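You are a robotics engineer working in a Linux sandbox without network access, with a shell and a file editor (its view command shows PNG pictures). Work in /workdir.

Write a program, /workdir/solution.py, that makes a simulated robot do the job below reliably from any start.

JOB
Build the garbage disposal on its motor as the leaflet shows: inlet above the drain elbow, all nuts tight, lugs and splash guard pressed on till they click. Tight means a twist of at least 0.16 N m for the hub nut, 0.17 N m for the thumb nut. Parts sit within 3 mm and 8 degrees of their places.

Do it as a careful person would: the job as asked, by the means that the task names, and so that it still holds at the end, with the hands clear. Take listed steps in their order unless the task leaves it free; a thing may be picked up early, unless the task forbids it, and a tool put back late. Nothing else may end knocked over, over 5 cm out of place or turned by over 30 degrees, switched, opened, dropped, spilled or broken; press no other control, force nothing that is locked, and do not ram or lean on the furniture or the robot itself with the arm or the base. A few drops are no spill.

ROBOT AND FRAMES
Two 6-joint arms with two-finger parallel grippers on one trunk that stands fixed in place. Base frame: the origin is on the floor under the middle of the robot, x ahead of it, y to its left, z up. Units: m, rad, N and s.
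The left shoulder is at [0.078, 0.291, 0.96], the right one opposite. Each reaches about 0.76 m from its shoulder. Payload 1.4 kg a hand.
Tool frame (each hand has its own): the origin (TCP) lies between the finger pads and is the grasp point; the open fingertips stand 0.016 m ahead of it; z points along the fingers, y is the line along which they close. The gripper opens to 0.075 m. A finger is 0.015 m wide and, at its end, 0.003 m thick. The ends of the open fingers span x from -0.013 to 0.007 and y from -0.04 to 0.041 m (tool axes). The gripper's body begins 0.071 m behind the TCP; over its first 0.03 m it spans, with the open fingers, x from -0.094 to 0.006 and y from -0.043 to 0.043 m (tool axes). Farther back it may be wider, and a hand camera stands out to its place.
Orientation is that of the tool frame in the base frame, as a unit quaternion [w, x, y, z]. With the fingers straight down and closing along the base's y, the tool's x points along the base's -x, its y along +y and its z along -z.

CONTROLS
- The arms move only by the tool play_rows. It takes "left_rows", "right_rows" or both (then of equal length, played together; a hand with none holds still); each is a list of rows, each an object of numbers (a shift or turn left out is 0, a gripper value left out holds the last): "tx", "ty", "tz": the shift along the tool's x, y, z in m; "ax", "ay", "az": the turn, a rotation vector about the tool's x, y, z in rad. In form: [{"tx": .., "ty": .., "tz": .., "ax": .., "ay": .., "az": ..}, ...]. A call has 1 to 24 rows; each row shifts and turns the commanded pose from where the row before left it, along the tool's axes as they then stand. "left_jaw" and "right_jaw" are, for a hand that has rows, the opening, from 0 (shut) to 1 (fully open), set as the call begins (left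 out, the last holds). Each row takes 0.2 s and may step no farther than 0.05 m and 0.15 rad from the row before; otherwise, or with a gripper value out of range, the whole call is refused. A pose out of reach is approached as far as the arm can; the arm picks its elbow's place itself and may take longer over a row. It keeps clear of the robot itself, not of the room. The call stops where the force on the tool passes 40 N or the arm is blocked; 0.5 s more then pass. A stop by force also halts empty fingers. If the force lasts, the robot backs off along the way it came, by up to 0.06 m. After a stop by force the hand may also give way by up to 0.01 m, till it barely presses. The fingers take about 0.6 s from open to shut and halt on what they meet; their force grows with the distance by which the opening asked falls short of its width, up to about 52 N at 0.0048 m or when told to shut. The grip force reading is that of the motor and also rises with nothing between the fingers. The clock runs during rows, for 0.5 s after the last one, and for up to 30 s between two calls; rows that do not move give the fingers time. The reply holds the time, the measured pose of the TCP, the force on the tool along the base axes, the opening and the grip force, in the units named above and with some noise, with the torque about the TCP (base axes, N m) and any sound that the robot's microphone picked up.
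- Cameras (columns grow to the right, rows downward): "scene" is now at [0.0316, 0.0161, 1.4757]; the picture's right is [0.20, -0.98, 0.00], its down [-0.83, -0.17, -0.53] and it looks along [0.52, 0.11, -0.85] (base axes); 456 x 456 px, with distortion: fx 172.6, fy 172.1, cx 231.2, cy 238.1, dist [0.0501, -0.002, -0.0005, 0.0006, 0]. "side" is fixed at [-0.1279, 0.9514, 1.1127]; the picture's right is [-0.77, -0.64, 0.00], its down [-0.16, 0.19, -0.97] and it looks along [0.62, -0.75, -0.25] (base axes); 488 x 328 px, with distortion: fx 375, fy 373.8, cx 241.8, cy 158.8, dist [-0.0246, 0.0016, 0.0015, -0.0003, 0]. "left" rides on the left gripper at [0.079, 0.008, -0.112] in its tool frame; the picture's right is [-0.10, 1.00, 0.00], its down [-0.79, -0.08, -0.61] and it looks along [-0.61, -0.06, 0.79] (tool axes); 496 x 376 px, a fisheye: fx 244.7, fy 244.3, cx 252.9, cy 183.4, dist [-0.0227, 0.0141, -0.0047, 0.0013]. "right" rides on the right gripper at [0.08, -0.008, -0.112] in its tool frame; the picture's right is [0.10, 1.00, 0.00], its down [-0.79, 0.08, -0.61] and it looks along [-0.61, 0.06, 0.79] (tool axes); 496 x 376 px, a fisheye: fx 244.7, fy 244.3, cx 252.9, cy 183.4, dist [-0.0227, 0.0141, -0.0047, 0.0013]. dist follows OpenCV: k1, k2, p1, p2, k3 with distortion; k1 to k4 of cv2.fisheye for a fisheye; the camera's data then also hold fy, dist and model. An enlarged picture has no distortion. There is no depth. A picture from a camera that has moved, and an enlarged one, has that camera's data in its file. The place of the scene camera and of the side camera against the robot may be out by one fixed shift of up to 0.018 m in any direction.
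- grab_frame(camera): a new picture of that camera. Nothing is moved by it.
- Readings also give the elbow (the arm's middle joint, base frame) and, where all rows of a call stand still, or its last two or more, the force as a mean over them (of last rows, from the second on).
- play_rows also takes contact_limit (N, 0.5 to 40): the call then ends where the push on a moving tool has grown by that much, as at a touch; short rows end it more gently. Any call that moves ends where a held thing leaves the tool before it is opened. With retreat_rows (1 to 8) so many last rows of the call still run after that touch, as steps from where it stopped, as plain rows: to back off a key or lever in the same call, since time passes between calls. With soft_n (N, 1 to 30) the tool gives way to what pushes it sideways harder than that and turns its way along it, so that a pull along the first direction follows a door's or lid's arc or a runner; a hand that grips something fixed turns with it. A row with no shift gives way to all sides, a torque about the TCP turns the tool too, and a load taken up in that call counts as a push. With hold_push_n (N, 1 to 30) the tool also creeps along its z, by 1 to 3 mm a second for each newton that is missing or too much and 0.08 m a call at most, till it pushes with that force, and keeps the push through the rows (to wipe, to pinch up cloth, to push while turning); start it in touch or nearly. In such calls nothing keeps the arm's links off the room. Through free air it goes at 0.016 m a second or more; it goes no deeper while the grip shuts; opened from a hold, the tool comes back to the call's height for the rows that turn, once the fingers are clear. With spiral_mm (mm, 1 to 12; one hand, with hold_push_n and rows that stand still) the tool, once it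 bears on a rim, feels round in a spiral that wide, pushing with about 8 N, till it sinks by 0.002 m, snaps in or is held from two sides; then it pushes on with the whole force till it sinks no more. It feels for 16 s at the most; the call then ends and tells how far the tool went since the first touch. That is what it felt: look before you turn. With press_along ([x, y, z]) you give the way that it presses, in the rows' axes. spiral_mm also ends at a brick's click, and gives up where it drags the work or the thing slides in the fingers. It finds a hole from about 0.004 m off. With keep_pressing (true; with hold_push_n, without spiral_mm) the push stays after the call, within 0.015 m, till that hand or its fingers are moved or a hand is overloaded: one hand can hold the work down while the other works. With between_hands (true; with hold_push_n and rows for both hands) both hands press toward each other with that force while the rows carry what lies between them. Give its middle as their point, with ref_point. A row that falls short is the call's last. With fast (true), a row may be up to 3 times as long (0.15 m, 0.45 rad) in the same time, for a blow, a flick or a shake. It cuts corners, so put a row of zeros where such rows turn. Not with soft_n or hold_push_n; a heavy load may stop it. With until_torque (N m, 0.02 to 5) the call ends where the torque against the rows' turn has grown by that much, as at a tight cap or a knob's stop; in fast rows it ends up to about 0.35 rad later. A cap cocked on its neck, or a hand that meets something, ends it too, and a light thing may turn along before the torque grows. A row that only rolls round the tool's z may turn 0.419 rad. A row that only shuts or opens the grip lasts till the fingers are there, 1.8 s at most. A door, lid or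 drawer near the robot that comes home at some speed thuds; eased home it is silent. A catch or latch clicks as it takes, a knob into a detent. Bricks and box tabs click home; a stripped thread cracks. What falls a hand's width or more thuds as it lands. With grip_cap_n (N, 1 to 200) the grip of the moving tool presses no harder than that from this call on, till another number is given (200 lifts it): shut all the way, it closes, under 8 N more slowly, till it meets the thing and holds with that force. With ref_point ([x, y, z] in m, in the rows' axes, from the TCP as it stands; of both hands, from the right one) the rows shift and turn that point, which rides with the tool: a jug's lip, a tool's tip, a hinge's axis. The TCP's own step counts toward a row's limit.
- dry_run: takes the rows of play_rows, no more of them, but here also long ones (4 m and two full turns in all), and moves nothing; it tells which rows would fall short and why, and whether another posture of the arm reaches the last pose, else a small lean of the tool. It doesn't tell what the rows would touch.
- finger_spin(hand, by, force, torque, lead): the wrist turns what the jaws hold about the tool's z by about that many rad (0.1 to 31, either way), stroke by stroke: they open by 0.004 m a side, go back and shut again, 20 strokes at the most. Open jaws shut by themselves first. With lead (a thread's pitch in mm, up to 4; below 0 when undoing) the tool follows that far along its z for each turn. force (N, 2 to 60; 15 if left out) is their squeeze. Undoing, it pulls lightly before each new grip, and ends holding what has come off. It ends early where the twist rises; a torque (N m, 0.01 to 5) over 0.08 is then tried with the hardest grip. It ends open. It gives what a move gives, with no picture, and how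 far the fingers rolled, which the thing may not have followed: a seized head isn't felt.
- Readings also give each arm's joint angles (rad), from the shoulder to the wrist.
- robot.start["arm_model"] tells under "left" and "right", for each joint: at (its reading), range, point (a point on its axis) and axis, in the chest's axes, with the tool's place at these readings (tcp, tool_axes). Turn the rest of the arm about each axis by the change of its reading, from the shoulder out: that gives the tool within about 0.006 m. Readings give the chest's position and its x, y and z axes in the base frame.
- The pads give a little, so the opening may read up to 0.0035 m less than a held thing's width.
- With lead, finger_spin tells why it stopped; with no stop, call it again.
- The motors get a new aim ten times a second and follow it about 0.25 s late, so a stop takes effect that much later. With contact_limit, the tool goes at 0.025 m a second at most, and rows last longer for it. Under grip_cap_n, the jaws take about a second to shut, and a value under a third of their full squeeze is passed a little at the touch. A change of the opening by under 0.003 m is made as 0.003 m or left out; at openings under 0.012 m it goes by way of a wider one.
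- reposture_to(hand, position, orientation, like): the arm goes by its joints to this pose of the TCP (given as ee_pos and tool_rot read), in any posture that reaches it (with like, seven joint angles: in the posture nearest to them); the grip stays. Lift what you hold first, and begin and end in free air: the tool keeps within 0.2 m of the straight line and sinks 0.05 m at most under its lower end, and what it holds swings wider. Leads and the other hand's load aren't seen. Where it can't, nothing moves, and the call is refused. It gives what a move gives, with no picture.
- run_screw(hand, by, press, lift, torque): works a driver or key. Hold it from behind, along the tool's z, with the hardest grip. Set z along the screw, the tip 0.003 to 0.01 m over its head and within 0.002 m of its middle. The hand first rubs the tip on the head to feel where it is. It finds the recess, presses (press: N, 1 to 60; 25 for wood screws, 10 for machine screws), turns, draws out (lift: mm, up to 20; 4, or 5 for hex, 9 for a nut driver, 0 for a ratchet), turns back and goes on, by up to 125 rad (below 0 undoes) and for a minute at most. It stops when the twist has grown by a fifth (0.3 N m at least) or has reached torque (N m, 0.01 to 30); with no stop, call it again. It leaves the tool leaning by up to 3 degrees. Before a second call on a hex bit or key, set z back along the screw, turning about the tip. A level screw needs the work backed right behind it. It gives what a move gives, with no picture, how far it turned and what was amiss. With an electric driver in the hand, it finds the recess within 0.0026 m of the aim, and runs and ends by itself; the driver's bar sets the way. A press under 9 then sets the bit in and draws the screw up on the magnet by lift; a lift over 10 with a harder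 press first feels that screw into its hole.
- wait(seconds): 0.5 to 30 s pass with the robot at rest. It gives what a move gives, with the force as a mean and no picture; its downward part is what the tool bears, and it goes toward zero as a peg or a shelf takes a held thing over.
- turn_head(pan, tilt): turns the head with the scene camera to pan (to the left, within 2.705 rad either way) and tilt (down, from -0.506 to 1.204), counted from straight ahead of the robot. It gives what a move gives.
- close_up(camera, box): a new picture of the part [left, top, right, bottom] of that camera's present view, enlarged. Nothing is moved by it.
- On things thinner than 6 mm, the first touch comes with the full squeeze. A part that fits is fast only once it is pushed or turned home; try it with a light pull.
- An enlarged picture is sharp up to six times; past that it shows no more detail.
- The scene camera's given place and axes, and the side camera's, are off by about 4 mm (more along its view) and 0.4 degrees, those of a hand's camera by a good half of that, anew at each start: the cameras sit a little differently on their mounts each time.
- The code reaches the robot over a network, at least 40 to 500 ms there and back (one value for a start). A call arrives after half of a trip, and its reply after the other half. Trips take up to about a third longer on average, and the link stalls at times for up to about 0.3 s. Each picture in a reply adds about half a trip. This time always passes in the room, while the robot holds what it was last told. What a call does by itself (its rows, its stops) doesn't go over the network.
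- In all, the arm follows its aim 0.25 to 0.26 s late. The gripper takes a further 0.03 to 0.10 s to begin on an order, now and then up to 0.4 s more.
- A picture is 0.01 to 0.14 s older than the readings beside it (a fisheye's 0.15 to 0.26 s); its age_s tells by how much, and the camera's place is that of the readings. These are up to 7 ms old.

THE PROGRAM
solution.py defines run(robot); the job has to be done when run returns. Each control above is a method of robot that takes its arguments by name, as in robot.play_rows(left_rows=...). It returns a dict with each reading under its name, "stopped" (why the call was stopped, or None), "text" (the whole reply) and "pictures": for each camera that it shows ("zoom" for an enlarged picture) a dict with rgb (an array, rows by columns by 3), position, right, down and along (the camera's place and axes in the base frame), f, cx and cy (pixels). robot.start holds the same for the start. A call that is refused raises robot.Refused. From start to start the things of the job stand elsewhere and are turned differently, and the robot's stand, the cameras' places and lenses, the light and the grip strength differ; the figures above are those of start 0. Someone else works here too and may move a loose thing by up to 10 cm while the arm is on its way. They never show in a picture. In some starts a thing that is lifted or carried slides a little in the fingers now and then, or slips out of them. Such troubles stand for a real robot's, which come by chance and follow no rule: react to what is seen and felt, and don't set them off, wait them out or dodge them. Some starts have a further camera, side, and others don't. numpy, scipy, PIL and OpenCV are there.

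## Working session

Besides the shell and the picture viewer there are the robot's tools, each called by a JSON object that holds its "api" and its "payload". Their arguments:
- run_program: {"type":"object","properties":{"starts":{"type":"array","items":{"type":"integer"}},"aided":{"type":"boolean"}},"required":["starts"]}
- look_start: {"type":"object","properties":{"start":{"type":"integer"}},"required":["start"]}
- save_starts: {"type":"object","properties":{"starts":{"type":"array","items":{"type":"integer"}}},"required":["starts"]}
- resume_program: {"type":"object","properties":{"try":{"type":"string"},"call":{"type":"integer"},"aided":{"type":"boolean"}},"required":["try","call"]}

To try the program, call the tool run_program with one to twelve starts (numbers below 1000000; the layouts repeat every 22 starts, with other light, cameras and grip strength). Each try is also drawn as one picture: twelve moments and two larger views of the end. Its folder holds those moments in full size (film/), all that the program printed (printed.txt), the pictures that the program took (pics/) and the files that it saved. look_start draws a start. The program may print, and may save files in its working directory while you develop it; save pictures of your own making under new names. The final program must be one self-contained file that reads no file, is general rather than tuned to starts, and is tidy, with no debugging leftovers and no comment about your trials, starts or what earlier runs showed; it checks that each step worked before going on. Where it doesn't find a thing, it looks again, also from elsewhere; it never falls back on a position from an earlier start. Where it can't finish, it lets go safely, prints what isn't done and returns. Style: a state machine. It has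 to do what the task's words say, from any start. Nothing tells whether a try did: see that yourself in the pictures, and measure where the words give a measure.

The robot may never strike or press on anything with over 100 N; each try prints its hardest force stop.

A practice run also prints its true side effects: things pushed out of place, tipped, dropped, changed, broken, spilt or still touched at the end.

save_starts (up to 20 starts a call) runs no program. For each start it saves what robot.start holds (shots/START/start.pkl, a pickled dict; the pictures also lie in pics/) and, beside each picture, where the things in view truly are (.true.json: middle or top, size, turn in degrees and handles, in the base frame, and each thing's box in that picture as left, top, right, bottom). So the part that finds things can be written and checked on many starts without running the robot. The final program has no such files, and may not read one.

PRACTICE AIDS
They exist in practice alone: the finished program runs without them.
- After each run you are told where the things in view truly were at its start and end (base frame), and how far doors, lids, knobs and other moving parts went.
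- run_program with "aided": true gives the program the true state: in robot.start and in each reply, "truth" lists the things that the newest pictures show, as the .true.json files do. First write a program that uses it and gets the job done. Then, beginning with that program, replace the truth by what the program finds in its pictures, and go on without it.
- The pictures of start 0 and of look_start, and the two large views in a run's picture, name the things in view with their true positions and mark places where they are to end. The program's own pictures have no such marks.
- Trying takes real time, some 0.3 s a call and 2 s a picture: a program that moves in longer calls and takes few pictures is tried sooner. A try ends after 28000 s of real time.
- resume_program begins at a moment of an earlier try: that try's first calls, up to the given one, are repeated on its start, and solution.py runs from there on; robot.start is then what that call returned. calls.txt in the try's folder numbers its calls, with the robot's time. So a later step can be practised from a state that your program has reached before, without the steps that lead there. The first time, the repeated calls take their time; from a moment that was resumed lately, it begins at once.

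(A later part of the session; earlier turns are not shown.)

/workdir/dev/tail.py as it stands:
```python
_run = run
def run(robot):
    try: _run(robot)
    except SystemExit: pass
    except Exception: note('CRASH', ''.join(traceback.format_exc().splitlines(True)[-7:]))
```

```bash
cd /workdir; ls; wc -l src/*.py; cat build.sh; grep -n "def search" -A60 src/g_survey.py | head -150
```

```text
build.sh
dev
dg.sh
lg.sh
m.sh
pics
res.sh
runs
sb.sh
shots
solution.py
spy.sh
src
start0
view
   196 src/a_geom.py
   220 src/b_shapes.py
   287 src/c_vision.py
   129 src/d_kin.py
   195 src/e_arm.py
   431 src/f_plan.py
   251 src/g_survey.py
   346 src/h_skills.py
   586 src/i_job.py
  2641 total
#!/bin/bash
# build.sh dev [extra files] | final
cd /workdir
if [ "$1" = final ]; then cat src/*.py | grep -v '#DBG' > solution.py; else shift; cat src/*.py dev/harness.py "$@" dev/tail.py > solution.py; fi
python3 -m pyflakes solution.py 2>/dev/null | grep -v 'imported but unused'; python3 -c "compile(open('solution.py').read(),'s','exec')"
134:def search(view, names, region, known, table, hiding=(), half=0.06):
135-    """Finds things of the names (one name for each thing) in a view, near the region's points of the table."""
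136-    cells = [flat(*(2 * half * c)) for c in np.unique(np.round(region[:, :2] / (2 * half)), axis=0)]
137-    found = []
138-    for group in (set(PIPES), set(COUNTS) - set(PIPES)):
139-        others = [t.solid for t in known + found] + list(hiding)
140-        rivals = []
141-        for name in sorted(group & set(names)):
142-            kind = KINDS[name]
143-            big = kind.radius > 0.03
144-            least = 0.66 if 'nut' in name else 0.56
145-            starts = [T @ flat(0, 0, 0, a * DEG) for T in cells for a in ((0, 45, 90, 135) if name == 'lug' else (0,))]
146-            things = [Thing(name, T) for T in likely_poses(view, kind, starts, half + 0.006, others, 12 if big else 60)]
147-            likely = (t for t in things if not any(overlap(t, u) for u in known + found)
148-                      and (name in PIPES or looks_right(view, t, table, others)))
149-            for thing in itertools.islice(likely, names.count(name) + (2 if big else 4)):
150-                cov = spread((10, 10, 5) if big else (3, 3, 0.5), (0.2, 0.2, 7))
151-                fit = locate(view, kind.mesh, thing.T, cov, others, all_yaws(kind), 5 if name in PIPES else 3)
152-                thing.T = fit.T
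153-                if name in PIPES and fit.score > 0.4:
154-                    T = face(view, thing, fit.T, others, 0.5)
155-                    fit = refine(view, kind.mesh, T, T, cov, others, (3, 2, 1.5))
156-                thing.T = grounded(view, kind, fit.T)
157-                whole = len(outline(view, kind.mesh, fit.T)[0])
158-                ok = looks_right(view, thing, table, others)  #DBG
159-                note('   cand', name, thing.T, fit.score, fit.points, whole, ok, *getattr(thing, 'dbg', ()))  #DBG
160-                if fit.score > least and fit.points > 0.55 * whole and looks_right(view, thing, table, others):
161-                    rivals.append((fit.score, thing))
162-        for score, thing in sorted(rivals, key=lambda c: -c[0]):
163-            wanted = names.count(thing.name) > sum(t.name == thing.name for t in found)
164-            if wanted and not any(overlap(thing, t) for t in found):
165-                found.append(thing)
166-    return found
167-
168-
169-class Head:
170-    """The scene camera."""
171-
172-    def __init__(self, robot):
173-        self.robot, self.lens = robot, robot.start['pictures']['scene']
174-        self.T = camera_pose(self.lens)
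175-        self.table = self.bare = None
176-
177-    def wide_view(self):
178-        picture = self.robot.grab_frame(camera='scene')['pictures']['scene']
179-        rgb, f, cx, cy = straightened(picture, 1.3 * picture['f'], (700, 640))
180-        return View(rgb, self.T, f, cx, cy)
181-
182-    def enlarged(self, box):
183-        picture = self.robot.close_up(camera='scene', box=[float(x) for x in box])['pictures']['zoom']
184-        return View(picture['rgb'], self.T, picture['f'], picture['cx'], picture['cy'])
185-
186-    def close_view(self, centre, radius):
187-        return self.enlarged(box_round(self.lens, apply(inv(self.T), centre), radius))
188-
189-    def find_table(self, view):
190-        """Learns the table's colour, and gives the points of it that show in a wide view."""
191-        X = grid(0.015)
192-        X = X[(reach_to(X) < 0.82) & view.inside(view.project(X), 2)]
193-        self.table = table_colour(view, X[(X[:, 0] > 0.25) & (reach_to(X) < 0.65)])
194-        seen = colours_at(view, X)
```

```bash
cd /workdir; cat src/i_job.py
```

```text
# ---------------------------------------------------------------- fitting parts

class Seat:
    """A step of the leaflet: a part's place on its carrier (mm), and the turn after which the place repeats (0: any).
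    The fit begins at the height entry over the place, and the fingers leave the part at the height rest."""

    def __init__(self, name, at, period, entry, rest=0, pitch=0, carrier='motor'):
        self.name, self.carrier, self.T = name, carrier, flat(*(np.array(at) * MM))
        self.period, self.entry, self.rest, self.pitch = period * DEG, entry * MM, rest * MM, pitch * MM
        self.part, self.done, self.clicked = None, False, False
        self.turned = self.presses = self.looks = self.wrenches = 0

    def holds(self, off):
        """Whether a part that is off its place by this pose is home, or is on its way there if it isn't done."""
        slack = 0 if self.done else self.rest if self.pitch else self.entry * (self.name in PRESSING)
        lean = 22 if self.name == 'seal' and self.presses < 2 else 12 if slack else 5
        return (norm(off[:2, 3]) < 3 * MM and off[2, 3] < 3.5 * MM + slack
                and abs(wrap(yaw_of(off), self.period or 1e-9)) < 7 * DEG and lean_of(off) < lean * DEG)


def leaflet_steps():
    return [Seat('seal', (0, 0, 126), 0, 36, rest=19),
            Seat('turntable', (0, 0, 136), 0, 26),
            *[Seat('lug', (k * PIN_RADIUS, 0, 4), 180, 10, carrier='turntable') for k in (1, -1)],
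            Seat('hub nut', (0, 0, 152), 0, 10, rest=7, pitch=1.25),
            Seat('grind ring', (0, 0, 126), 0, 15),
            Seat('gasket', (0, 0, 140), 0, 19, rest=17),
            Seat('hopper', (0, 0, 149), 360, 16),
            *[Seat('thumb nut', ear / MM + 155 * UP, 0, 10, rest=6, pitch=1.0) for ear in EARS],
            Seat('mounting ring', (0, 0, 211), 120, 22),
            Seat('splash guard', (0, 0, 219), 0, 14),
            Seat('stopper', (0, 0, 222), 0, 17, rest=3)]


PRESSING = {name: [Grip(radius * heading(a), a, tilt * DEG, height, 0, gap)
                   for a in np.arange(0, 360, 15) * DEG for tilt in (0, 8, 15, 22, 30, 38)]
            for name, radius, height, gap in (('seal', 0, 10, 18), ('lug', 0, 12, 0), ('splash guard', 15, 20, 75))}
TIGHT_TWIST = 0.42


class Workshop(Bench):
    """The ways to fit a part to the seat that is at hand."""

    def __init__(self, robot):
        super().__init__(robot)
        self.seats, self.seat = leaflet_steps(), None

    @property
    def carrier(self):
        return self.named(self.seat.carrier)[0]

    @property
    def place(self):
        return self.carrier.T @ self.seat.T

    def see_place(self, arm, part=None):
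        """A view of the seat, the place as it shows there, and the solids that may hide a part in it. A part that
        is on the seat already is not gone by."""
        motor, mesh, carrier = self.motor, self.assembly(part), self.carrier
        hiding = [(part.kind.mesh, level(part.T, self.place[2, 3]))] if part else []
        focus = (self.place[:3, 3] + np.r_[motor.at[:2], self.place[2, 3]]) / 2 + (self.seat.entry - 0.015) * UP
        view = arm.close_view(focus, 0.12 if self.seat.name == 'hopper' else 0.095)
        others = arm.own_solids() + ([(arm.held.mesh, arm.load)] if arm.held else [])
        cov = carried(arm.model.doubt(arm.angles) * 2, arm.T[:3, 3], motor.at) + spread((2, 2, 0), (0, 0, 1))
        mesh.middle, mesh.radius = apply(inv(motor.T), focus), 0.06
        fit = locate(view, mesh, motor.T, cov, others + hiding, tries=2)
        note('assembly', fit.score, fit.points, apart(fit.T @ pose(mesh.middle), motor.T @ pose(mesh.middle))); shot(view, [(mesh, fit.T)] + ([(arm.held.mesh, arm.load)] if arm.held else []), 'assembly', arm.own_solids())  #DBG
        if fit.score < 0.35:
            raise Setback('the motor is not where it was', motor)
        seen = fit.T @ inv(motor.T) @ carrier.T
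        if carrier is not motor:
            turn = locate(view, carrier.kind.mesh, seen, spread(0.3, (0.2, 0.2, 5)),
                          others + [(motor.kind.mesh, fit.T), *hiding], np.array([0, -8, 8]) * DEG)
            note('carrier', turn.score, apart(turn.T, seen))  #DBG
            if turn.score > 0.4:
                carrier.T, seen = carrier.T @ flat(0, 0, 0, yaw_of(inv(seen) @ turn.T)), turn.T
        return view, seen @ self.seat.T, others + [(mesh, fit.T)]

    def see_part(self, arm, part):
        """The part's pose against its place on the seat, as the hand sees it (None if it isn't near)."""
        seat = self.seat
        view, place, others = self.see_place(arm, part)
        guess = place @ flat(0, 0, seat.rest / 2 * bool(seat.pitch), yaw_of(inv(self.place) @ part.T))
        yaws = all_yaws(part.kind) if seat.pitch else (0,)
        fit = locate(view, part.kind.mesh, guess, spread((1, 1, 5), (2, 2, 6)), others, yaws)
        if fit.score < 0.55:
            wider = locate(view, part.kind.mesh, raised(guess, seat.entry / 2), spread(7, 8), others, yaws)
            fit = wider if wider.score > fit.score + 0.1 else fit
        note('part', part.name, fit.score, fit.points, apart(fit.T, place @ flat(0, 0, 0, yaw_of(inv(place) @ guess)))); shot(view, [(part.kind.mesh, fit.T)], 'part', others)  #DBG
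        return inv(place) @ fit.T if fit.score > 0.35 else None

    def line_up(self, arm, height, bias):
        """Brings the held part to a height over its place; gives the pose in which it is to end. The place is taken
        to lie nearer to the camera by bias, as distance is what the camera judges worst."""
        for attempt in range(7):
            view, place, _ = self.see_place(arm)
            place = shifted(place, bias * heading(bearing(view.T[:3, 3] - place[:3, 3])))
            turn = yaw_of(inv(place) @ arm.load)
            goal = place @ flat(0, 0, 0, turn - wrap(turn, self.seat.period or 1e-9))
            miss = apart(raised(goal, height), arm.load)
            note('miss', miss)  #DBG
            if attempt == 6 or (norm(miss[:2]) < (0.4 + 0.06 * attempt) * MM and abs(miss[2]) < 2 * MM
                                and norm(miss[3:]) < (0.8 + 0.1 * attempt) * DEG):
                return goal
            arm.settle(raised(goal, height) @ inv(arm.hold), 0.8 if attempt == 0 else 0.5)

    def sink(self, arm, goal):
        """Lowers the held part onto its seat, first just past the entry; tells whether it went down. A seal that is
        squashed by the grip may stop on the shaft's shoulder; it goes on once it is let go."""
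        seat = self.seat
        stages = [(seat.entry - 0.010, seat.entry - 0.003)] * (seat.entry - seat.rest > 0.012)
        for aim, enough in stages + [(seat.rest - 0.005, seat.rest + (0.002 if seat.pitch else 0.0035))]:
            for more in (0, 0.003):
                now = raised(goal, arm.load[2, 3] - goal[2, 3])
                arm.jiggle(now @ inv(arm.hold), raised(goal, aim - more) @ inv(arm.hold))
                note('  sink to', (aim - more) * 1e3, apart(arm.load, goal), arm.force / 1e3)  #DBG
                if arm.load[2, 3] - goal[2, 3] < enough:
                    break
            else:
                return seat.name == 'seal' and arm.load[2, 3] - goal[2, 3] < seat.entry - 0.008
        return True

    def push(self, arm, T):
        """Pushes straight down at T, harder and harder till it clicks or the arm can do no more."""
        most = 20 * MOST_GIVE / arm.give(T, -20 * UP, False)
        forces = [*np.arange(10, most - 1, 4), *(most * np.array([1, 1.06, 1.12] if not arm.held else [1]))]
        with contextlib.suppress(Setback):
            for force in (force for force in forces if force < 37):
                arm.follow([arm.pushing(T, -force * UP)], 0.008, after=2)
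                note('push', force, most, apart(arm.T, T), arm.force / 1e3)  #DBG
                if arm.clicked or arm.force[2] > 32:
                    break
        arm.move(T, step=0.015)

    def shown(self, eye, part):
        """The share of a part that shows from the camera pose eye, past the motor and the hopper."""
        return showing(eye, apply(part.T, part.kind.points), [t.solid for t in self.others(part) if t.name in PIPES])


class Wrench:
    """An arm that turns a nut by a grip, with strokes from the heading first down to last."""

    def __init__(self, arm, grip, first, last, seat):
        self.arm, self.grip, self.first, self.last, self.seat = arm, grip, first, last, seat
        self.axis = None

    @property
    def yaw(self):
        middle = (self.first + self.last) / 2
        return middle + wrap(yaw_of(self.arm.T @ inv(self.grip.T)) - middle)

    def at(self, yaw, down=0.0):
        height = max(self.seat.rest - self.seat.turned * self.seat.pitch / (2 * np.pi), 0)
        return raised(flat(*self.axis, yaw), height - down) @ self.grip.T

    def swing(self, yaw, down=0.0, fast=True, **options):
        yaws = np.linspace(self.yaw, yaw, 2 + int(abs(yaw - self.yaw) / (0.33 if fast else 0.14)))
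        free = self.arm.move(*[self.at(y, down) for y in yaws[1:]], step=0.05, fast=fast, **options)
        self.check()
        return free

    def check(self, shut=False):
        if norm(apart(self.arm.T, self.at(self.yaw))[:3]) > 0.013:
            raise Setback('the hand strays from the %s' % self.seat.name)
        if shut and self.arm.gap < self.grip.width - 0.005:
            raise Setback('the fingers lost the %s' % self.seat.name)

    def open_at(self, yaw):
        self.swing(yaw, gap=0.036, before=1, learn=0.5)
        note('  back', apart(self.arm.T, self.at(yaw)))  #DBG

    def stroke(self, down=MM, wary=False):
        """Shuts on the nut and turns it to the end of the range; tells whether it ran freely."""
        start = self.yaw
        free = self.swing(self.last, down, not wary, gap=0, before=2, grip_cap_n=25,
                          **({'until_torque': 0.15} if wary else {}))
        self.seat.turned += start - self.yaw
        note('  turn', self.seat.turned, apart(self.arm.T, self.at(self.yaw)), self.arm.gap, self.arm.twist, free)  #DBG
        self.check(shut=True)
        return free and self.arm.twist < 0.24

    def tighten(self, yaw):
        """Turns the nut in small steps with the hardest grip; tells whether its twist got high enough."""
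        self.open_at(yaw)
        self.arm.arrive(self.at(yaw))
        self.arm.jaws(0)
        twists = [0.0]
        for aim in np.arange(yaw, max(yaw - 1.0, self.last - 0.1), -3.5 * DEG)[1:]:
            self.arm.move(self.at(aim), after=1)
            self.check(shut=True)
            twists.append(self.arm.twist)
            note('  twist', self.arm.twist, apart(self.arm.T, self.at(aim)), self.arm.gap)  #DBG
            if min(twists[-2:]) > TIGHT_TWIST - 0.06 and twists[-1] > TIGHT_TWIST:
                break
        self.seat.turned += yaw - self.yaw
        self.arm.move(self.at(self.yaw))
        self.arm.jaws(0.036)
        return np.mean(sorted(twists)[-3:]) > TIGHT_TWIST - 0.1


# ---------------------------------------------------------------- the state machine

class Job(Workshop):
    """Each state is a method that gives the next one. A setback in any of them leads to recover."""

    def __init__(self, robot):
        super().__init__(robot)
        self.faults = (Setback, robot.Refused, ValueError, IndexError, cv2.error)
        self.transfer = self.tow = self.arm = self.wrench = self.lost = None
        self.setbacks = self.detours = self.tows = 0

    def run(self, state):
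        while state:
            checkpoint(self, state)  #DBG
            try:
                state = state()
            except self.faults as fault:
                print('Setback: %s.' % fault)
                note('SETBACK', fault); isinstance(fault, Setback) or note('CRASH', traceback.format_exc()[-700:])  #DBG
                self.lost, self.setbacks = getattr(fault, 'thing', None), self.setbacks + 1
                state = self.recover if self.setbacks < 20 else self.finish

    def start(self):
        """Measures how the hands' cameras sit, and seeks the parts with the scene camera."""
        for arm in self.arms:
            arm.find_fingers() or arm.find_fingers()
        self.survey()
        for _ in range(3):
            if (self.missing() or not self.named('leaflet')) and self.stow(*self.arms):
                self.survey()
        return self.calibrate

    def calibrate(self):
        """Each hand looks at the parts from a few places, to learn where it truly is."""
        parts = [t for t in self.things if t.name != 'leaflet']
        X, sizes = np.array([t.at for t in parts]), np.array([t.kind.radius + 0.02 for t in parts])
        for arm in (arm for arm in self.arms if not arm.trusted):
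            sightings = 0
            for roll in (0, -0.6, 0.6, -1.2, 1.2):
                posts = lookouts(arm, Obstacles(self.things), self.fence, (roll,))
                if posts and sightings < 3:
                    self.reach(arm, max(posts, key=lambda T: sizes @ in_sight(T @ arm.mount, X)), FULL_GAP)
                    sightings += arm.find_self(self.things)
            arm.trusted = sightings >= 2
        if not any(arm.trusted for arm in self.arms):
            raise Setback('neither hand sees the parts')
        return self.hunt if self.missing() else self.choose

    def review(self):
        """Looks over the table anew."""
        if self.named('motor'):
            with contextlib.suppress(Setback):
                self.find_motor()
        self.survey()
        if not any(arm.trusted for arm in self.arms):
            return self.calibrate
        return self.hunt if self.missing() else self.choose

    def hunt(self):
        """The hands' cameras seek what the scene camera has not found, first where that one sees no bare table."""
        X = grid(0.02)
        X = X[(depth_inside(self.hull, X) > -0.28) & (reach_to(X) < 0.82) & (platform_gap(X) > 0.02)]
        X = X[[not any(overlap(Thing('lug', pose(p)), t) for t in self.things if not t.on) for p in X]]
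        unseen = ~unshaded(self.head.T[:3, 3], X, self.things) | (norm(X[:, None] - self.head.bare).min(1) > 0.012)
        odds = 0.1 + unseen
        if self.lost:
            odds += 2 * np.exp(-(norm((X - self.lost.at)[:, :2]) / 0.1) ** 2)
        self.comb(X, odds)
        if self.missing():
            self.setbacks += 5
            raise Setback('the %s cannot be found' % self.missing()[0])
        return self.choose

    def choose(self):
        """Takes up the first step of the leaflet that is not done."""
        self.seat = next((seat for seat in self.seats if not seat.done), None)
        if self.seat is None or self.detours > 30:
            return self.finish
        if self.seat.part:
            return self.revisit
        if self.motor.doubtful:
            self.look_for_pipe(self.motor)
            return self.choose
        return self.make_room if self.tows < 3 else self.plan

    def make_room(self):
        """Draws the motor into easy reach if it stands too far away, and clears its site of parts in the way."""
        tow = self.tow = plan_tow(self.arms, self.motor, self.things, self.hull, 1 + 2 * self.tows)
        note('tow', tow.arm and tow.arm.name, tow.grip and round(tow.grip.floor / MM), tow.path[0], tow.path[-1], [t.name for t in tow.blocking])  #DBG
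        if tow.blocking:
            if self.clear_away(tow.blocking, tow.path[-1], [Thing('motor', T) for T in tow.path[::-3]]):
                return self.move_aside
            for thing in tow.blocking:
                thing.stuck = True
            return self.make_room
        if tow.arm:
            self.tows += 1
            return self.pull
        self.tows = 3
        return self.choose

    def clear_away(self, things, site, reserved):
        """Plans to set the handiest of the things aside, clear of the reserved places and handy to the site."""
        arms = [min((arm for arm in self.arms if arm.trusted), key=lambda arm: norm(arm.base - site[:3, 3]))]

        def transfer(thing):
            later = Planner(arms, thing, self.others(self.motor) + grown(site, thing))
            return set_aside(self.planner(thing), free_spots(thing, self.things + reserved, self.hull, arms),
                             lambda T: min(later.ease(T), 20))

        self.transfer = cheapest(map(transfer, things))
        return self.transfer is not None

    def pull(self):
        """Draws the motor, or a part that lies out of reach, nearer."""
        self.detours += 1
        self.draw(self.tow)
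        if self.tow.thing is self.motor:
            self.find_motor()
        return self.choose

    def plan(self):
        """Finds the best way to bring a part to the seat: straight there, or by way of a free place on the table."""
        seat, place = self.seat, raised(self.place, self.seat.rest)

        def onward(planner, source):
            def slant(arm, goal):
                return (seat.name == 'turntable') * np.sin(yaw_of(goal) - bearing(goal[:3, 3] - arm.base)) ** 2
            return planner.best(source, turns(place, seat.period), seat.entry + 0.015 - seat.rest, 8 * MM, slant,
                                (24 if seat.name == 'hopper' else 90) * DEG)

        def relay(planner):
            arms = [min(planner.arms, key=lambda arm: norm(arm.base - place[:3, 3])), *planner.near(planner.thing.T)]
            return set_aside(planner, free_spots(planner.thing, self.things, self.hull, arms),
                             lambda T: 1.5 + getattr(onward(planner, T), 'cost', np.inf))

        planners = [self.planner(t) for t in self.named(seat.name) if t.loose]
        direct = self.transfer = cheapest(onward(planner, planner.thing.T) for planner in planners)
        if direct is None or direct.cost > 5:
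            self.transfer = cheapest([direct, *(relay(p) for p in planners if p.can_take(p.thing.T))])
        note('plan', seat.name, direct and direct.cost, self.transfer and (self.transfer.arm.name, round(self.transfer.grip.tilt / DEG), round(self.transfer.cost, 1), self.transfer is direct))  #DBG
        if self.transfer and self.transfer is direct and direct.thing.doubtful:
            self.look_for_pipe(direct.thing)
            return self.plan
        if self.transfer:
            return self.fetch if self.transfer is direct else self.move_aside
        for planner in (p for p in planners if not p.can_take(p.thing.T)):
            part = planner.thing
            self.tow = plan_draw(planner)
            if self.tow:
                return self.pull
            near = [t for t in self.others(part) if t.loose and norm(t.at - part.at) < 0.3]
            if self.clear_away([t for t in near if self.planner(part, t).can_take(part.T)], self.motor.T, [part]):
                return self.move_aside
        self.setbacks += 5
        raise Setback('no hand can bring the %s to its place' % seat.name)

    def move_aside(self):
        """Sets a part on a free place of the table."""
        transfer = self.transfer
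        self.detours += 1
        self.pick(transfer.arm, transfer.thing, transfer.grip)
        self.put_down(transfer.arm, as_held(transfer.arm, transfer.goal))
        return self.choose

    def fetch(self):
        """Takes the part and brings it over its seat."""
        transfer, seat = self.transfer, self.seat
        arm, grip, goal = transfer.arm, transfer.grip, transfer.goal
        if seat.pitch:
            goal, self.wrench = self.first_stroke(transfer)
        self.pick(arm, transfer.thing, grip)
        self.travel(arm, raised(as_held(arm, goal), seat.entry + 0.015 - seat.rest) @ inv(arm.hold))
        arm.find_self(self.things)
        self.measure_hold(arm)
        self.arm = arm
        return self.insert

    def first_stroke(self, transfer):
        """A pose for a nut on its thread from which the same grip can give it a first turn, with the wrench for it."""
        arm, grip, axis = transfer.arm, transfer.grip, transfer.goal[:3, 3]
        obstacles = Obstacles(self.others(transfer.thing))

        def cost(yaw):
            return awkwardness(arm, flat(*axis, yaw) @ grip.T, 0.036, 0.02, obstacles)

        starts = [(cost(yaw) - min(yaw - last, 2) / 2, flat(*axis, yaw), Wrench(arm, grip, first, last, self.seat))
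                  for first, last in roll_ranges(arm, axis, grip, obstacles)
                  for yaw in np.arange(last + 0.2, first, 0.1)]
        starts.append((cost(yaw_of(transfer.goal)) + 1, transfer.goal, None))
        return min(starts, key=lambda start: start[0])[1:]

    def insert(self):
        """Lines the part up, lowers it onto its seat and lets it go; a lug is pushed on, a nut given a first turn."""
        arm, seat = self.arm, self.seat
        for bias in np.array([0, 0, -0.9, 0.9]) * MM:
            goal = self.line_up(arm, seat.entry + 0.004, bias)
            if self.measure_hold(arm) > 0.7 * MM:
                goal = self.line_up(arm, seat.entry + 0.004, bias)
            arm.clicked = False
            if self.sink(arm, goal):
                break
            arm.move(raised(goal, seat.entry + 0.007) @ inv(arm.hold), step=0.008)
            self.measure_hold(arm)
        else:
            raise Setback('the %s does not go onto its seat' % seat.name)
        part = seat.part = arm.held
        seat.turned = seat.presses = seat.looks = 0
        part.fit_on(self.carrier)
        if seat.name == 'seal':
            arm.move(raised(goal, arm.load[2, 3] - goal[2, 3] - 0.004) @ inv(arm.hold))
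        if seat.name == 'lug':
            self.push(arm, goal @ inv(arm.hold))
        if seat.pitch and self.wrench:
            self.wrench.axis = goal[:3, 3]
            self.wrench.stroke(down=0.004)
        self.let_go(arm)
        seat.clicked = arm.clicked
        return self.inspect

    def revisit(self):
        """Goes to look at the part on the seat, from another side than before."""
        part, obstacles = self.seat.part, Obstacles(self.things)

        def cost(view):
            arm, T = view
            alike = arm is self.arm and norm(apart(T, arm.T)[3:]) < 0.6
            return (awkwardness(arm, T, FULL_GAP, 0.02, obstacles) + np.arccos(-T[2, 2]) + 2 * alike
                    - 6 * self.shown(T @ arm.mount, part))

        top = part.at + part.kind.height * UP
        views = [(arm, pose(top + rise * UP, tool_axes(bearing(top - arm.base), tilt) @ rot(2, roll)))
                 for arm in self.arms if arm.trusted for tilt in (0.1, 0.35, 0.6) for roll in (-1.6, -0.8, 0, 0.8, 1.6)
                 for rise in (0.03, 0.06)]
        self.arm, T = min(views, key=cost)
        self.reach(self.arm, T, FULL_GAP)
        return self.inspect

    def inspect(self):
        """Checks that the part sits in its place, and goes on to fasten it if it has to be fastened."""
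        arm, seat, part = self.arm, self.seat, self.seat.part
        seat.looks += 1
        off = None
        if self.shown(arm.T @ arm.mount, part) > 0.25 or seat.looks > 1:
            off = self.see_part(arm, part)
        if off is None or not seat.holds(off):
            if seat.looks < 3:
                return self.revisit
            part.fit_on(None)
            seat.part, seat.done = None, False
            if off is None:
                raise Setback('the %s is not on its seat' % seat.name, part)
            part.T = self.place @ off
            raise Setback('the %s sits badly' % seat.name)
        seat.looks = 0
        part.T = self.place @ flat(0, 0, 0, yaw_of(off))
        if seat.pitch and not seat.done:
            part.T = raised(part.T, np.clip(off[2, 3], 0, seat.rest))
            return self.screw
        if off[2, 3] > 4.5 * MM if seat.name == 'seal' else seat.name in PRESSING and not seat.clicked:
            part.T = raised(part.T, max(off[2, 3], 0))
            return self.press
        seat.done = True
        for arm in self.arms:
            arm.mishaps.clear()
        return self.choose

    def press(self):
        """Presses the part home with the fingertips."""
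        seat, part = self.seat, self.seat.part
        seat.presses += 1
        if seat.presses > 4:
            self.setbacks += 20
            raise Setback('the %s does not go home' % seat.name)
        obstacles = Obstacles(self.others(part))

        def cost(option):
            arm, grip = option
            T = part.T @ grip.T
            return awkwardness(arm, T, grip.width, 0.03, obstacles) + 100 * arm.give(T, -20 * UP, False) + grip.blame

        arm, grip = min(((arm, grip) for arm in self.arms if arm.trusted for grip in PRESSING[seat.name]), key=cost)
        self.arm, arm.clicked = arm, False
        grip.blame += 1.5
        self.reach(arm, raised(part.T @ grip.T, 0.03), max(grip.width, 0.036))
        top = self.see_place(arm, part)[1] @ inv(self.place) @ part.T @ grip.T
        home = raised(top, self.place[2, 3] - part.at[2])
        arm.arrive(raised(top, 0.006), gap=grip.width)
        arm.jiggle(raised(top, 0.006), raised(home, -0.005))
        if seat.name != 'seal':
            self.push(arm, home)
        arm.move(raised(top, 0.03), gap=max(grip.width, 0.036))
        seat.clicked = arm.clicked
        return self.inspect

    def screw(self):
        """Brings the hand that can turn the nut farthest in one stroke round it."""
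        seat, nut = self.seat, self.seat.part
        obstacles = Obstacles(self.others(nut))
        strokes = [Wrench(arm, *best_stroke(arm, self.place[:3, 3], nut.kind, obstacles, 0.4 * seat.wrenches), seat)
                   for arm in self.arms if arm.trusted]
        wrench = self.wrench = max(strokes, key=lambda w: w.first - w.last + 0.3 * (w.arm is self.arm))
        note('wrench', wrench.arm.name, wrench.grip and wrench.grip.tilt / DEG, wrench.first - wrench.last)  #DBG
        if wrench.first - wrench.last < 0.5:
            self.setbacks += 20
            raise Setback('no hand has room to turn the %s' % seat.name)
        arm = self.arm = wrench.arm
        seat.wrenches += 1
        wrench.axis = self.place[:3, 3]
        yaw = min(np.arange(wrench.last, wrench.first, 0.1),
                  key=lambda y: awkwardness(arm, wrench.at(y), 0.036, 0.03, obstacles))
        self.reach(arm, raised(wrench.at(yaw), wrench.grip.over + 0.015), 0.036)
        wrench.axis = self.see_place(arm)[1][:3, 3]
        arm.arrive(raised(wrench.at(yaw), wrench.grip.over + 0.005))
        arm.settle(wrench.at(yaw), 0)
        return self.run_down

    def run_down(self):
        """Runs the nut down its thread, stroke by stroke, till it binds."""
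        seat, wrench = self.seat, self.wrench
        whole = 2 * np.pi * seat.rest / seat.pitch
        while seat.turned < 1.8 * whole:
            wrench.open_at(wrench.first)
            if not wrench.stroke(wary=seat.turned + wrench.first - wrench.last > whole - 4):
                return self.tighten
        seat.part.fit_on(None)
        seat.part = None
        raise Setback('the %s does not take on its thread' % seat.name)

    def tighten(self):
        """Takes a new grip on the bound nut, with room to turn, and twists it tight."""
        seat, wrench = self.seat, self.wrench
        room = min(wrench.first, (wrench.first + wrench.last) / 2 + 0.9) - wrench.yaw
        if not wrench.tighten(wrench.yaw + room - room % seat.part.kind.period):
            return self.run_down
        seat.done = True
        self.arm.shift((wrench.grip.over + 0.025) * UP, step=0.015)
        seat.part.T = self.place
        return self.inspect

    def recover(self):
        """Frees the hands, forgets what may have moved, and goes on to look over the table."""
        thing = self.lost
        if self.transfer:
            self.transfer.grip.blame += 1.5
        for arm in self.arms:
            arm.mishaps.append(arm.T)
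            if arm.held and arm.held.on:
                self.let_go(arm)
            elif arm.T[2, 3] < TABLE_Z + 0.25:
                if not arm.held:
                    arm.jaws(min(arm.gap + 0.012, FULL_GAP))
                arm.follow([arm.model.angles_near(raised(arm.T, 0.04))], 0.015)
        if thing in self.things and not thing.on and not any(t.on is thing for t in self.things):
            self.things.remove(thing)
        for arm in self.arms:
            self.unload(arm)
        return self.review

    def unload(self, arm):
        """Puts what the hand holds on a free place of the table."""
        if arm.held:
            planner = self.planner(arm.held)
            goals = [T for spot in free_spots(arm.held, self.things, self.hull, [arm]) for T in turns(flat(*spot), 0)]
            goal = min(goals, key=lambda T: planner.rate(arm, T @ arm.grip.T, arm.grip.width + 0.012, 0.03, 0))
            self.put_down(arm, as_held(arm, goal))

    def finish(self):
        """Empties the hands, takes them clear, and tells what is not done."""
        for arm in self.arms:
            with contextlib.suppress(*self.faults):
                self.let_go(arm) if arm.held and arm.held.on else self.unload(arm)
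            with contextlib.suppress(*self.faults):
                if not arm.held:
                    arm.jaws(max(arm.gap, 0.036))
                self.stow(arm)
        left = [seat.name for seat in self.seats if not seat.done]
        print('Not done: %s.' % ', '.join(left) if left else 'The disposal is built.')
        note('END', left)  #DBG


def run(robot):
    job = Job(robot)
    job.run(job.start)
```

```bash
cd /workdir; cat src/h_skills.py
```

```text
FOLDED = np.array([-0.22, 0.36, -0.18, 0, 0])


def unshaded(eye, X, things):
    """Which points of the table show from the point eye past the tall things."""
    clear = np.ones(len(X), bool)
    for thing in (t for t in things if t.name in PIPES):
        for height in np.array([0.2, 0.55, 0.9]) * thing.kind.height:
            passing = X + (eye - X) * height / (eye[2] - TABLE_Z)
            clear &= norm((passing - thing.at)[:, :2]) > thing.kind.foot + 0.015
    return clear


def in_sight(eye, X):
    """Which points a hand's camera at the pose eye has near and in view beside its fingers."""
    x, y, z = apply(inv(eye), X).T
    return (np.abs(x) < 0.9 * z) & (y < -0.12 * z) & (y > -0.8 * z) & (z < 0.6)


def showing(eye, X, solids):
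    """The share of the points that show past the solids from the camera pose eye."""
    return 1 - hidden(View(np.zeros((1, 1, 3)), eye, 300.0, 0, 0), X, solids).mean()


def lookouts(arm, obstacles, fence, rolls=(-1.2, -0.6, 0, 0.6, 1.2)):
    """Poses in free air from which the hand's camera overlooks the table."""
    poses = [pose(arm.base + radius * heading(swing) + 0.04 * UP, tool_axes(swing, tilt) @ rot(2, roll))
             for swing in np.arange(-1.2, 1.3, 0.2) for roll in rolls
             for radius, tilt in ((0.22, 0), (0.3, 0), (0.3, 0.35), (0.37, 0.1), (0.45, 0.4), (0.54, 0.7))]
    return [T for T in poses if (T[0, 3] > 0.24 or T[1, 3] * arm.side > 0.28) and arm.spare(T) > 0.012
            and depth_inside(fence, hand_ends(T)).min() > 0
            and obstacles.room(T, FULL_GAP) > 0.039 and obstacles.elbow_room(arm, arm.model.angles(T)[0]) > 0.03]


def as_held(arm, goal):
    """A goal for the held thing, turned by as much as the thing is turned in the fingers."""
    return goal @ flat(0, 0, 0, yaw_of(arm.grip.T @ arm.hold))


# ---------------------------------------------------------------- handling things

class Bench:
    """The arms, the head, what is known of the things, and the basic ways to find and move them."""

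    def __init__(self, robot):
        self.head, self.arms = Head(robot), [Arm(robot, name) for name in SIDES]
        self.things, self.hull = [], None

    def named(self, name):
        return [t for t in self.things if t.name == name]

    @property
    def motor(self):
        return self.named('motor')[0]

    def others(self, *left_out):
        return [t for t in self.things if t not in left_out]

    def missing(self):
        return [name for name, count in COUNTS.items() for _ in range(count - len(self.named(name)))]

    def planner(self, thing, *left_out):
        return Planner(self.arms, thing, self.others(*left_out))

    # ---- getting about

    @property
    def fence(self):
        """An outline within which a hand meets no wall: over the robot's platform, and round the parts' place."""
        X = [(x, y) for x in PLATFORM[:, 0] for y in PLATFORM[:, 1] + (0.06, -0.06)]
        if self.hull is not None:
            X += [p + 0.21 * heading(a)[:2] for p in self.hull for a in np.arange(12) * np.pi / 6]
        return outline_of(X)

    def travel(self, arm, goal, gap=None):
        """Takes the hand to the goal through free air."""
        postures = way_to(arm, goal, Obstacles(self.others(arm.held)), max(gap or 0, arm.gap), self.fence)
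        arm.follow(postures, 0.048, gap, after=1)
        note('travel', arm.name, len(postures), goal, apart(goal, arm.T))  #DBG
        miss = apart(arm.model.true_pose(postures[-1]), arm.T)
        if norm(miss[:3]) > 0.03 or norm(miss[3:]) > 3 * DEG:
            note('RESTART')  #DBG
            arm.restart()
            arm.follow(postures[-1:], after=1)

    def stow(self, *arms):
        """Folds arms away, as far to their sides as the fence allows; tells whether one had to move."""
        moved = False
        for arm in arms:
            homes = [np.r_[swing * arm.side, FOLDED] for swing in (1.45, 1.05, 0.65, 0.3)]
            home = next((a for a in homes if depth_inside(self.fence, chain(a, arm.side)[0][3]) > 0), homes[-1])
            if np.abs(arm.angles - home).max() > 0.15:
                self.travel(arm, arm.model.true_pose(home))
                moved = True
        return moved

    def reach(self, arm, goal, gap=None):
        self.stow(*(other for other in self.arms if other is not arm))
        self.travel(arm, goal, gap)

    # ---- finding things

    def bulk(self):
        return [solid for arm in self.arms for solid in arm.bulk()]

    def outline_table(self):
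        """Notes the outline within which things have been seen to stand on the table."""
        X = [t.at[:2] + t.kind.foot * heading(a)[:2] for t in self.things if t.name != 'leaflet' for a in range(7)]
        self.hull = outline_of(X if self.hull is None else [*X, *self.hull])

    def survey(self):
        """Checks the known things and seeks the missing ones with the scene camera."""
        self.stow(*self.arms)
        wide, hiding, first = self.head.wide_view(), self.bulk(), self.hull is None
        bare = self.head.bare = self.head.find_table(wide)
        if not self.named('leaflet'):
            self.things += self.head.find_leaflet(wide, hiding)
        view = self.head.table_view(bare)
        for thing in [t for t in self.things if t.loose and all(t is not arm.held for arm in self.arms)]:
            if self.is_gone(view, thing, hiding):
                self.things.remove(thing)
        self.things += search(view, self.missing(), bare, self.things, self.head.table)
        note('survey', self.missing()); shot(view, [t.solid for t in self.things], 'survey')  #DBG
        if len(self.things) < 4:
            raise Setback('too few of the parts show')
        if first:
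            self.head.straighten(view, self.things)
        self.outline_table()

    def is_gone(self, view, thing, hiding):
        """Whether the view shows a thing's place clearly, and the thing is not there."""
        mesh, others = thing.kind.mesh, [t.solid for t in self.others(thing)] + hiding
        fit = locate(view, mesh, thing.T, spread((2, 2, 0.5), (0.2, 0.2, 3)), others)
        note('still there', thing.name, fit.score, fit.points)  #DBG
        return (fit.score < 0.45 and fit.points > 0.7 * len(outline(view, mesh, thing.T)[0])
                and table_around(view, thing, self.head.table, others) is not None)

    def comb(self, X, odds):
        """Seeks the missing things with the hands' cameras, first on the likeliest of the table's points."""
        obstacles = Obstacles(self.things)
        posts = [(arm, T, in_sight(T @ arm.mount, X) & unshaded((T @ arm.mount)[:3, 3], X, self.things))
                 for arm in self.arms if arm.trusted and not arm.held for T in lookouts(arm, obstacles, self.fence)]
        for _ in range(24 if posts else 0):
            weight = odds * np.exp(np.minimum(depth_inside(self.hull, X), 0) / 0.06)
            arm, T, seen = max(posts, key=lambda post: weight[post[2]].sum())
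            most = weight[seen].sum()
            if not self.missing() or most < 0.2:
                break
            self.reach(arm, T, FULL_GAP)
            arm.find_self(self.things)
            while self.missing() and weight[seen].sum() > 0.15 * most:
                near = norm(X[seen, None] - X) < 0.1
                middle = X[seen][np.argmax(near @ (weight * seen))]
                region = seen & (norm(X - middle) < 0.1)
                view = arm.close_view(middle, 0.17)
                table = table_colour(view, X[norm(X - middle) < 0.17])
                self.things += search(view, self.missing(), X[region], self.things, table, arm.own_solids(), 0.03)
                note('comb', arm.name, middle, weight[region].sum(), self.missing()); shot(view, [t.solid for t in self.things], 'comb')  #DBG
                weight, odds = weight * ~region, odds * ~region
            self.outline_table()

    def find_motor(self):
        """Measures the motor's place anew with the scene camera."""
        self.stow(*self.arms)
        motor, mesh = self.motor, self.assembly()
        view = self.head.close_view(apply(motor.T, mesh.middle), 0.22)
        for shift, turn in ((10, 20), (40, 60)):
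            fit = locate(view, mesh, motor.T, spread((shift, shift, 0.5), (0.2, 0.2, 7)), self.bulk(),
                         np.arange(-turn, turn + 1, 10) * DEG)
            note('motor', fit.score, fit.points, apart(fit.T, motor.T)); shot(view, [(mesh, fit.T)], 'motor')  #DBG
            if fit.score > 0.55:
                motor.T = level(fit.T, TABLE_Z)
                return
        raise Setback('the motor does not show', motor)

    def assembly(self, left_out=None):
        """The motor with what can be seen of the fitted parts, as one mesh in the motor's frame."""
        parts = [t for t in self.others(left_out) if t.on]
        if any(t.name == 'hopper' for t in parts):
            parts = [t for t in parts if t.name not in ('seal', 'turntable', 'lug', 'hub nut', 'grind ring')]
        return joined([(t.kind.mesh, inv(self.motor.T) @ t.T) for t in [self.motor, *parts]])

    # ---- seeing with the hand

    def sight(self, arm, thing):
        """The pose of a thing as this hand's camera sees it."""
        kind = thing.kind
        view = arm.close_view(apply(thing.T, kind.mesh.middle), kind.mesh.radius + 0.012)
        cov = carried(arm.model.doubt(arm.angles), arm.T[:3, 3], thing.at) + spread((3, 3, 0), (0, 0, 4))
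        yaws = all_yaws(kind) - kind.period / 2 if 0 < kind.period < 1.1 else (0,)
        others = arm.own_solids() + [t.solid for t in self.others(thing) if norm((t.at - thing.at)[:2]) < 0.2]
        fit = locate(view, kind.mesh, thing.T, cov, others, yaws)
        if fit.score < 0.6 and kind.period > 1.1:
            turned_fit = locate(view, kind.mesh, thing.T, cov, others, np.array([-24, -12, 12, 24]) * DEG)
            fit = turned_fit if turned_fit.score > fit.score + 0.05 else fit
        note('sight', thing.name, fit.score, fit.points, apart(fit.T, thing.T)); shot(view, [(kind.mesh, fit.T)], 'sight ' + thing.name, others)  #DBG
        if fit.score < 0.42:
            raise Setback('the %s is not where it was' % thing.name, thing)
        if thing.name in PIPES:
            return face(view, thing, fit.T, others)
        turn = yaw_of(inv(thing.T) @ fit.T)
        return fit.T @ flat(0, 0, 0, wrap(turn, kind.period or 1e-9) - turn)

    def look_for_pipe(self, thing):
        """Looks at the motor or the hopper from a new place, where its pipe should show in the likely headings."""
        pipe, obstacles = PIPES[thing.name].quads[::5, 0], Obstacles(self.things)
        poses = [thing.T @ flat(0, 0, 0, k * 120 * DEG) for k in np.argsort(-thing.headings)]

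        def worth(post):
            eye = post[1] @ post[0].mount
            shares = [showing(eye, apply(T, pipe), [(thing.kind.mesh, T)]) for T in poses]
            novelty = min([0.15, *(norm(eye[:3, 3] - earlier) for earlier in thing.eyes)])
            return np.dot(shares, (2, 2, 1)) + 8 * novelty - 2 * norm(eye[:3, 3] - thing.at)

        posts = [(arm, T) for arm in self.arms if arm.trusted for T in lookouts(arm, obstacles, self.fence)
                 if in_sight(T @ arm.mount, thing.at + 0.05 * UP)]
        arm, T = max(posts, key=worth) if posts else (self.arms[0], self.arms[0].T)
        thing.eyes.append((T @ arm.mount)[:3, 3])
        if posts:
            self.reach(arm, T, FULL_GAP)
            arm.find_self(self.things)
            self.sight(arm, thing)

    def measure_hold(self, arm):
        """Measures how the thing sits in the fingers; tells how far that is from what was thought."""
        mesh, load, T = arm.held.mesh, arm.load, arm.T
        view = arm.close_view(apply(load, mesh.middle), mesh.radius + 0.01)
        others = arm.own_solids() + [t.solid for t in self.others(arm.held) if t.name in PIPES]
        if len(outline(view, mesh, load, others)[0]) < 0.5 * len(outline(view, mesh, load, arm.own_solids())[0]):
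            note('hold hidden')  #DBG
            return 0.0
        axes = np.kron(np.eye(2), T[:3, :3])
        covs = [carried(axes @ spread((shift, 0.4, shift), (turn / 2, turn, turn)) @ axes.T,
                        apply(T, (0, 0, 0.01)), load[:3, 3]) for shift, turn in ((2, 3), (5, 8))]
        if arm.held.name == 'seal':
            scores = {}
            for squash in np.unique(np.minimum((arm.gap + np.arange(0.4, 3, 0.4) * MM) / arm.grip.width, 1)):
                arm.held.squash = squash
                scores[squash] = locate(view, arm.held.mesh, load, covs[1], others).score
            arm.held.squash = max(scores, key=scores.get)
            mesh = arm.held.mesh
        fits = []
        for cov in covs:
            fits.append(locate(view, mesh, load, cov, others))
            if fits[-1].score > 0.6:
                break
        fit = fits[0] if fits[0].score > fits[-1].score - 0.05 else fits[-1]
        note('hold', arm.held.name, arm.held.squash, fit.score, fit.points, len(fits), axes.T @ apart(fit.T, load)); shot(view, [(mesh, fit.T)], 'hold ' + arm.held.name, others)  #DBG
        if fit.score < (0.33 if fit is fits[0] else 0.45):
            raise Setback('the %s does not show in the fingers' % arm.held.name)
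        if arm.held.kind.period == 0:
            fit.T = fit.T @ flat(0, 0, 0, yaw_of(inv(fit.T) @ load))
        arm.hold = inv(T) @ fit.T
        return norm(apart(fit.T, load)[:2])

    # ---- taking and leaving

    def hover(self, arm, thing, grip):
        """Brings the open hand over a thing for the grip; gives the thing's pose as the hand sees it."""
        self.reach(arm, raised(thing.T @ grip.T, grip.over + 0.025), max(grip.width + 0.014, 0.036))
        arm.find_self(self.things)
        thought = thing.T
        seen = self.sight(arm, thing)
        off = apart(seen, thought)
        if arm.spare(seen @ grip.T) < -MM or norm(off[:2]) > 0.02 or abs(off[5]) > 0.6:
            thing.T = level(seen, thing.T[2, 3])
            raise Setback('the %s is not as handy as it seemed' % thing.name)
        return seen

    def descend(self, arm, grip, seen, opening):
        """Lowers the hand to the grip on a thing that it has seen at a pose."""
        T = seen @ grip.T
        free = arm.arrive(raised(T, grip.over + 0.005), gap=opening)
        if free:
            arm.settle(T, 0.5)
            miss = apart(arm.T, T)[:3]
            note('at grasp', apart(arm.T, T))  #DBG
            free = norm(miss) < 10 * MM and (norm(miss) < 3 * MM and miss[2] < 1.8 * MM or arm.arrive(T, 2))
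        if not free:
            arm.restart()
            raise Setback('something is in the way of the %s hand' % arm.name)

    def grasp(self, arm, thing, grip):
        """Shuts the fingers on a thing; gives its pose in the tool frame."""
        seen = self.hover(arm, thing, grip)
        self.descend(arm, grip, seen, grip.width + 0.014)
        arm.jaws(0, grip.squeeze)
        note('gap', arm.gap, apart(arm.T, seen @ grip.T))  #DBG
        if not max(grip.width - 0.007, 0.0015) < arm.gap < grip.width + 0.004:
            raise Setback('the fingers missed the %s' % thing.name, thing)
        hold = inv(arm.T) @ seen
        hold[1, 3] = inv(grip.T)[1, 3]
        return hold

    def pick(self, arm, thing, grip):
        hold = self.grasp(arm, thing, grip)
        if thing.name == 'seal':
            hold = hold @ flat(0, 0, 0, bearing(inv(hold)[:3, 1]) - np.pi / 2)
        arm.held, arm.hold, arm.grip = thing, hold, grip
        arm.shift((0.035 if thing.at[2] < TABLE_Z + 0.02 else 0.05) * UP, step=0.012)
        self.measure_hold(arm)

    def let_go(self, arm, room=0.006):
        thing = arm.held
        thing.T, thing.squash, arm.held = arm.load, 1.0, None
        arm.jaws(arm.grip.width + room)
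        arm.shift((arm.grip.over + 0.025) * UP, step=0.015)

    def put_down(self, arm, goal):
        thing = arm.held
        self.travel(arm, raised(goal, 0.03) @ inv(arm.hold))
        arm.find_self(self.things)
        with contextlib.suppress(Setback):
            self.measure_hold(arm)
        arm.arrive(raised(goal, 0.008) @ inv(arm.hold))
        arm.jiggle(raised(goal, 0.008) @ inv(arm.hold), raised(goal, -0.006) @ inv(arm.hold))
        self.let_go(arm, 0.012)
        thing.T = level(thing.T, TABLE_Z)
        thing.T = level(self.sight(arm, thing), TABLE_Z)

    def draw(self, tow):
        """Draws a thing over the table by an ear, which is lifted a little so that the thing slides lightly.
        The pull is raised or eased, leg by leg, as the hand lags behind its aim or runs ahead of it."""
        arm, thing = tow.arm, tow.thing
        hold = self.grasp(arm, thing, tow.grip)
        poses = [T @ inv(tow.path[0]) @ arm.T for T in tow.path]
        way = heading(bearing(poses[-1][:3, 3] - poses[0][:3, 3]))
        lift, pull = (15.0, 9 * way) if thing.name == 'motor' else (1.0, way)
        for leg in [poses[:1]] + [poses[n:n + 2] for n in range(1, len(poses), 2)] + 4 * [poses[-1:]]:
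            forces = [up * UP + pull for up in np.linspace(lift, 0, 16)]
            force = next((force for force in forces if arm.give(leg[-1], force) < MOST_GIVE), forces[-1])
            arm.follow([arm.pushing(T, force) for T in leg], 0.011, after=1)
            lag = (leg[-1][:3, 3] - arm.T[:3, 3]) * (1, 1, 0)
            note('  leg', pull / 1e3, force[2], arm.give(leg[-1], force), apart(arm.T, leg[-1]), arm.force / 1e3)  #DBG
            if leg[-1] is poses[-1] and norm(lag) < 0.008:
                break
            pull = pull + 130 * lag
            pull = pull / max(norm(pull) / 20, 1)
        thing.T = level(arm.T @ hold, TABLE_Z)
        note('drawn', apart(thing.T, tow.path[-1]), arm.force / 1e3)  #DBG
        arm.move(thing.T @ inv(hold), step=0.012, after=1)
        arm.jaws(tow.grip.width + 0.014)
        arm.shift((tow.grip.over + 0.025) * UP, step=0.015)
        thing.T = level(self.sight(arm, thing), TABLE_Z)
```

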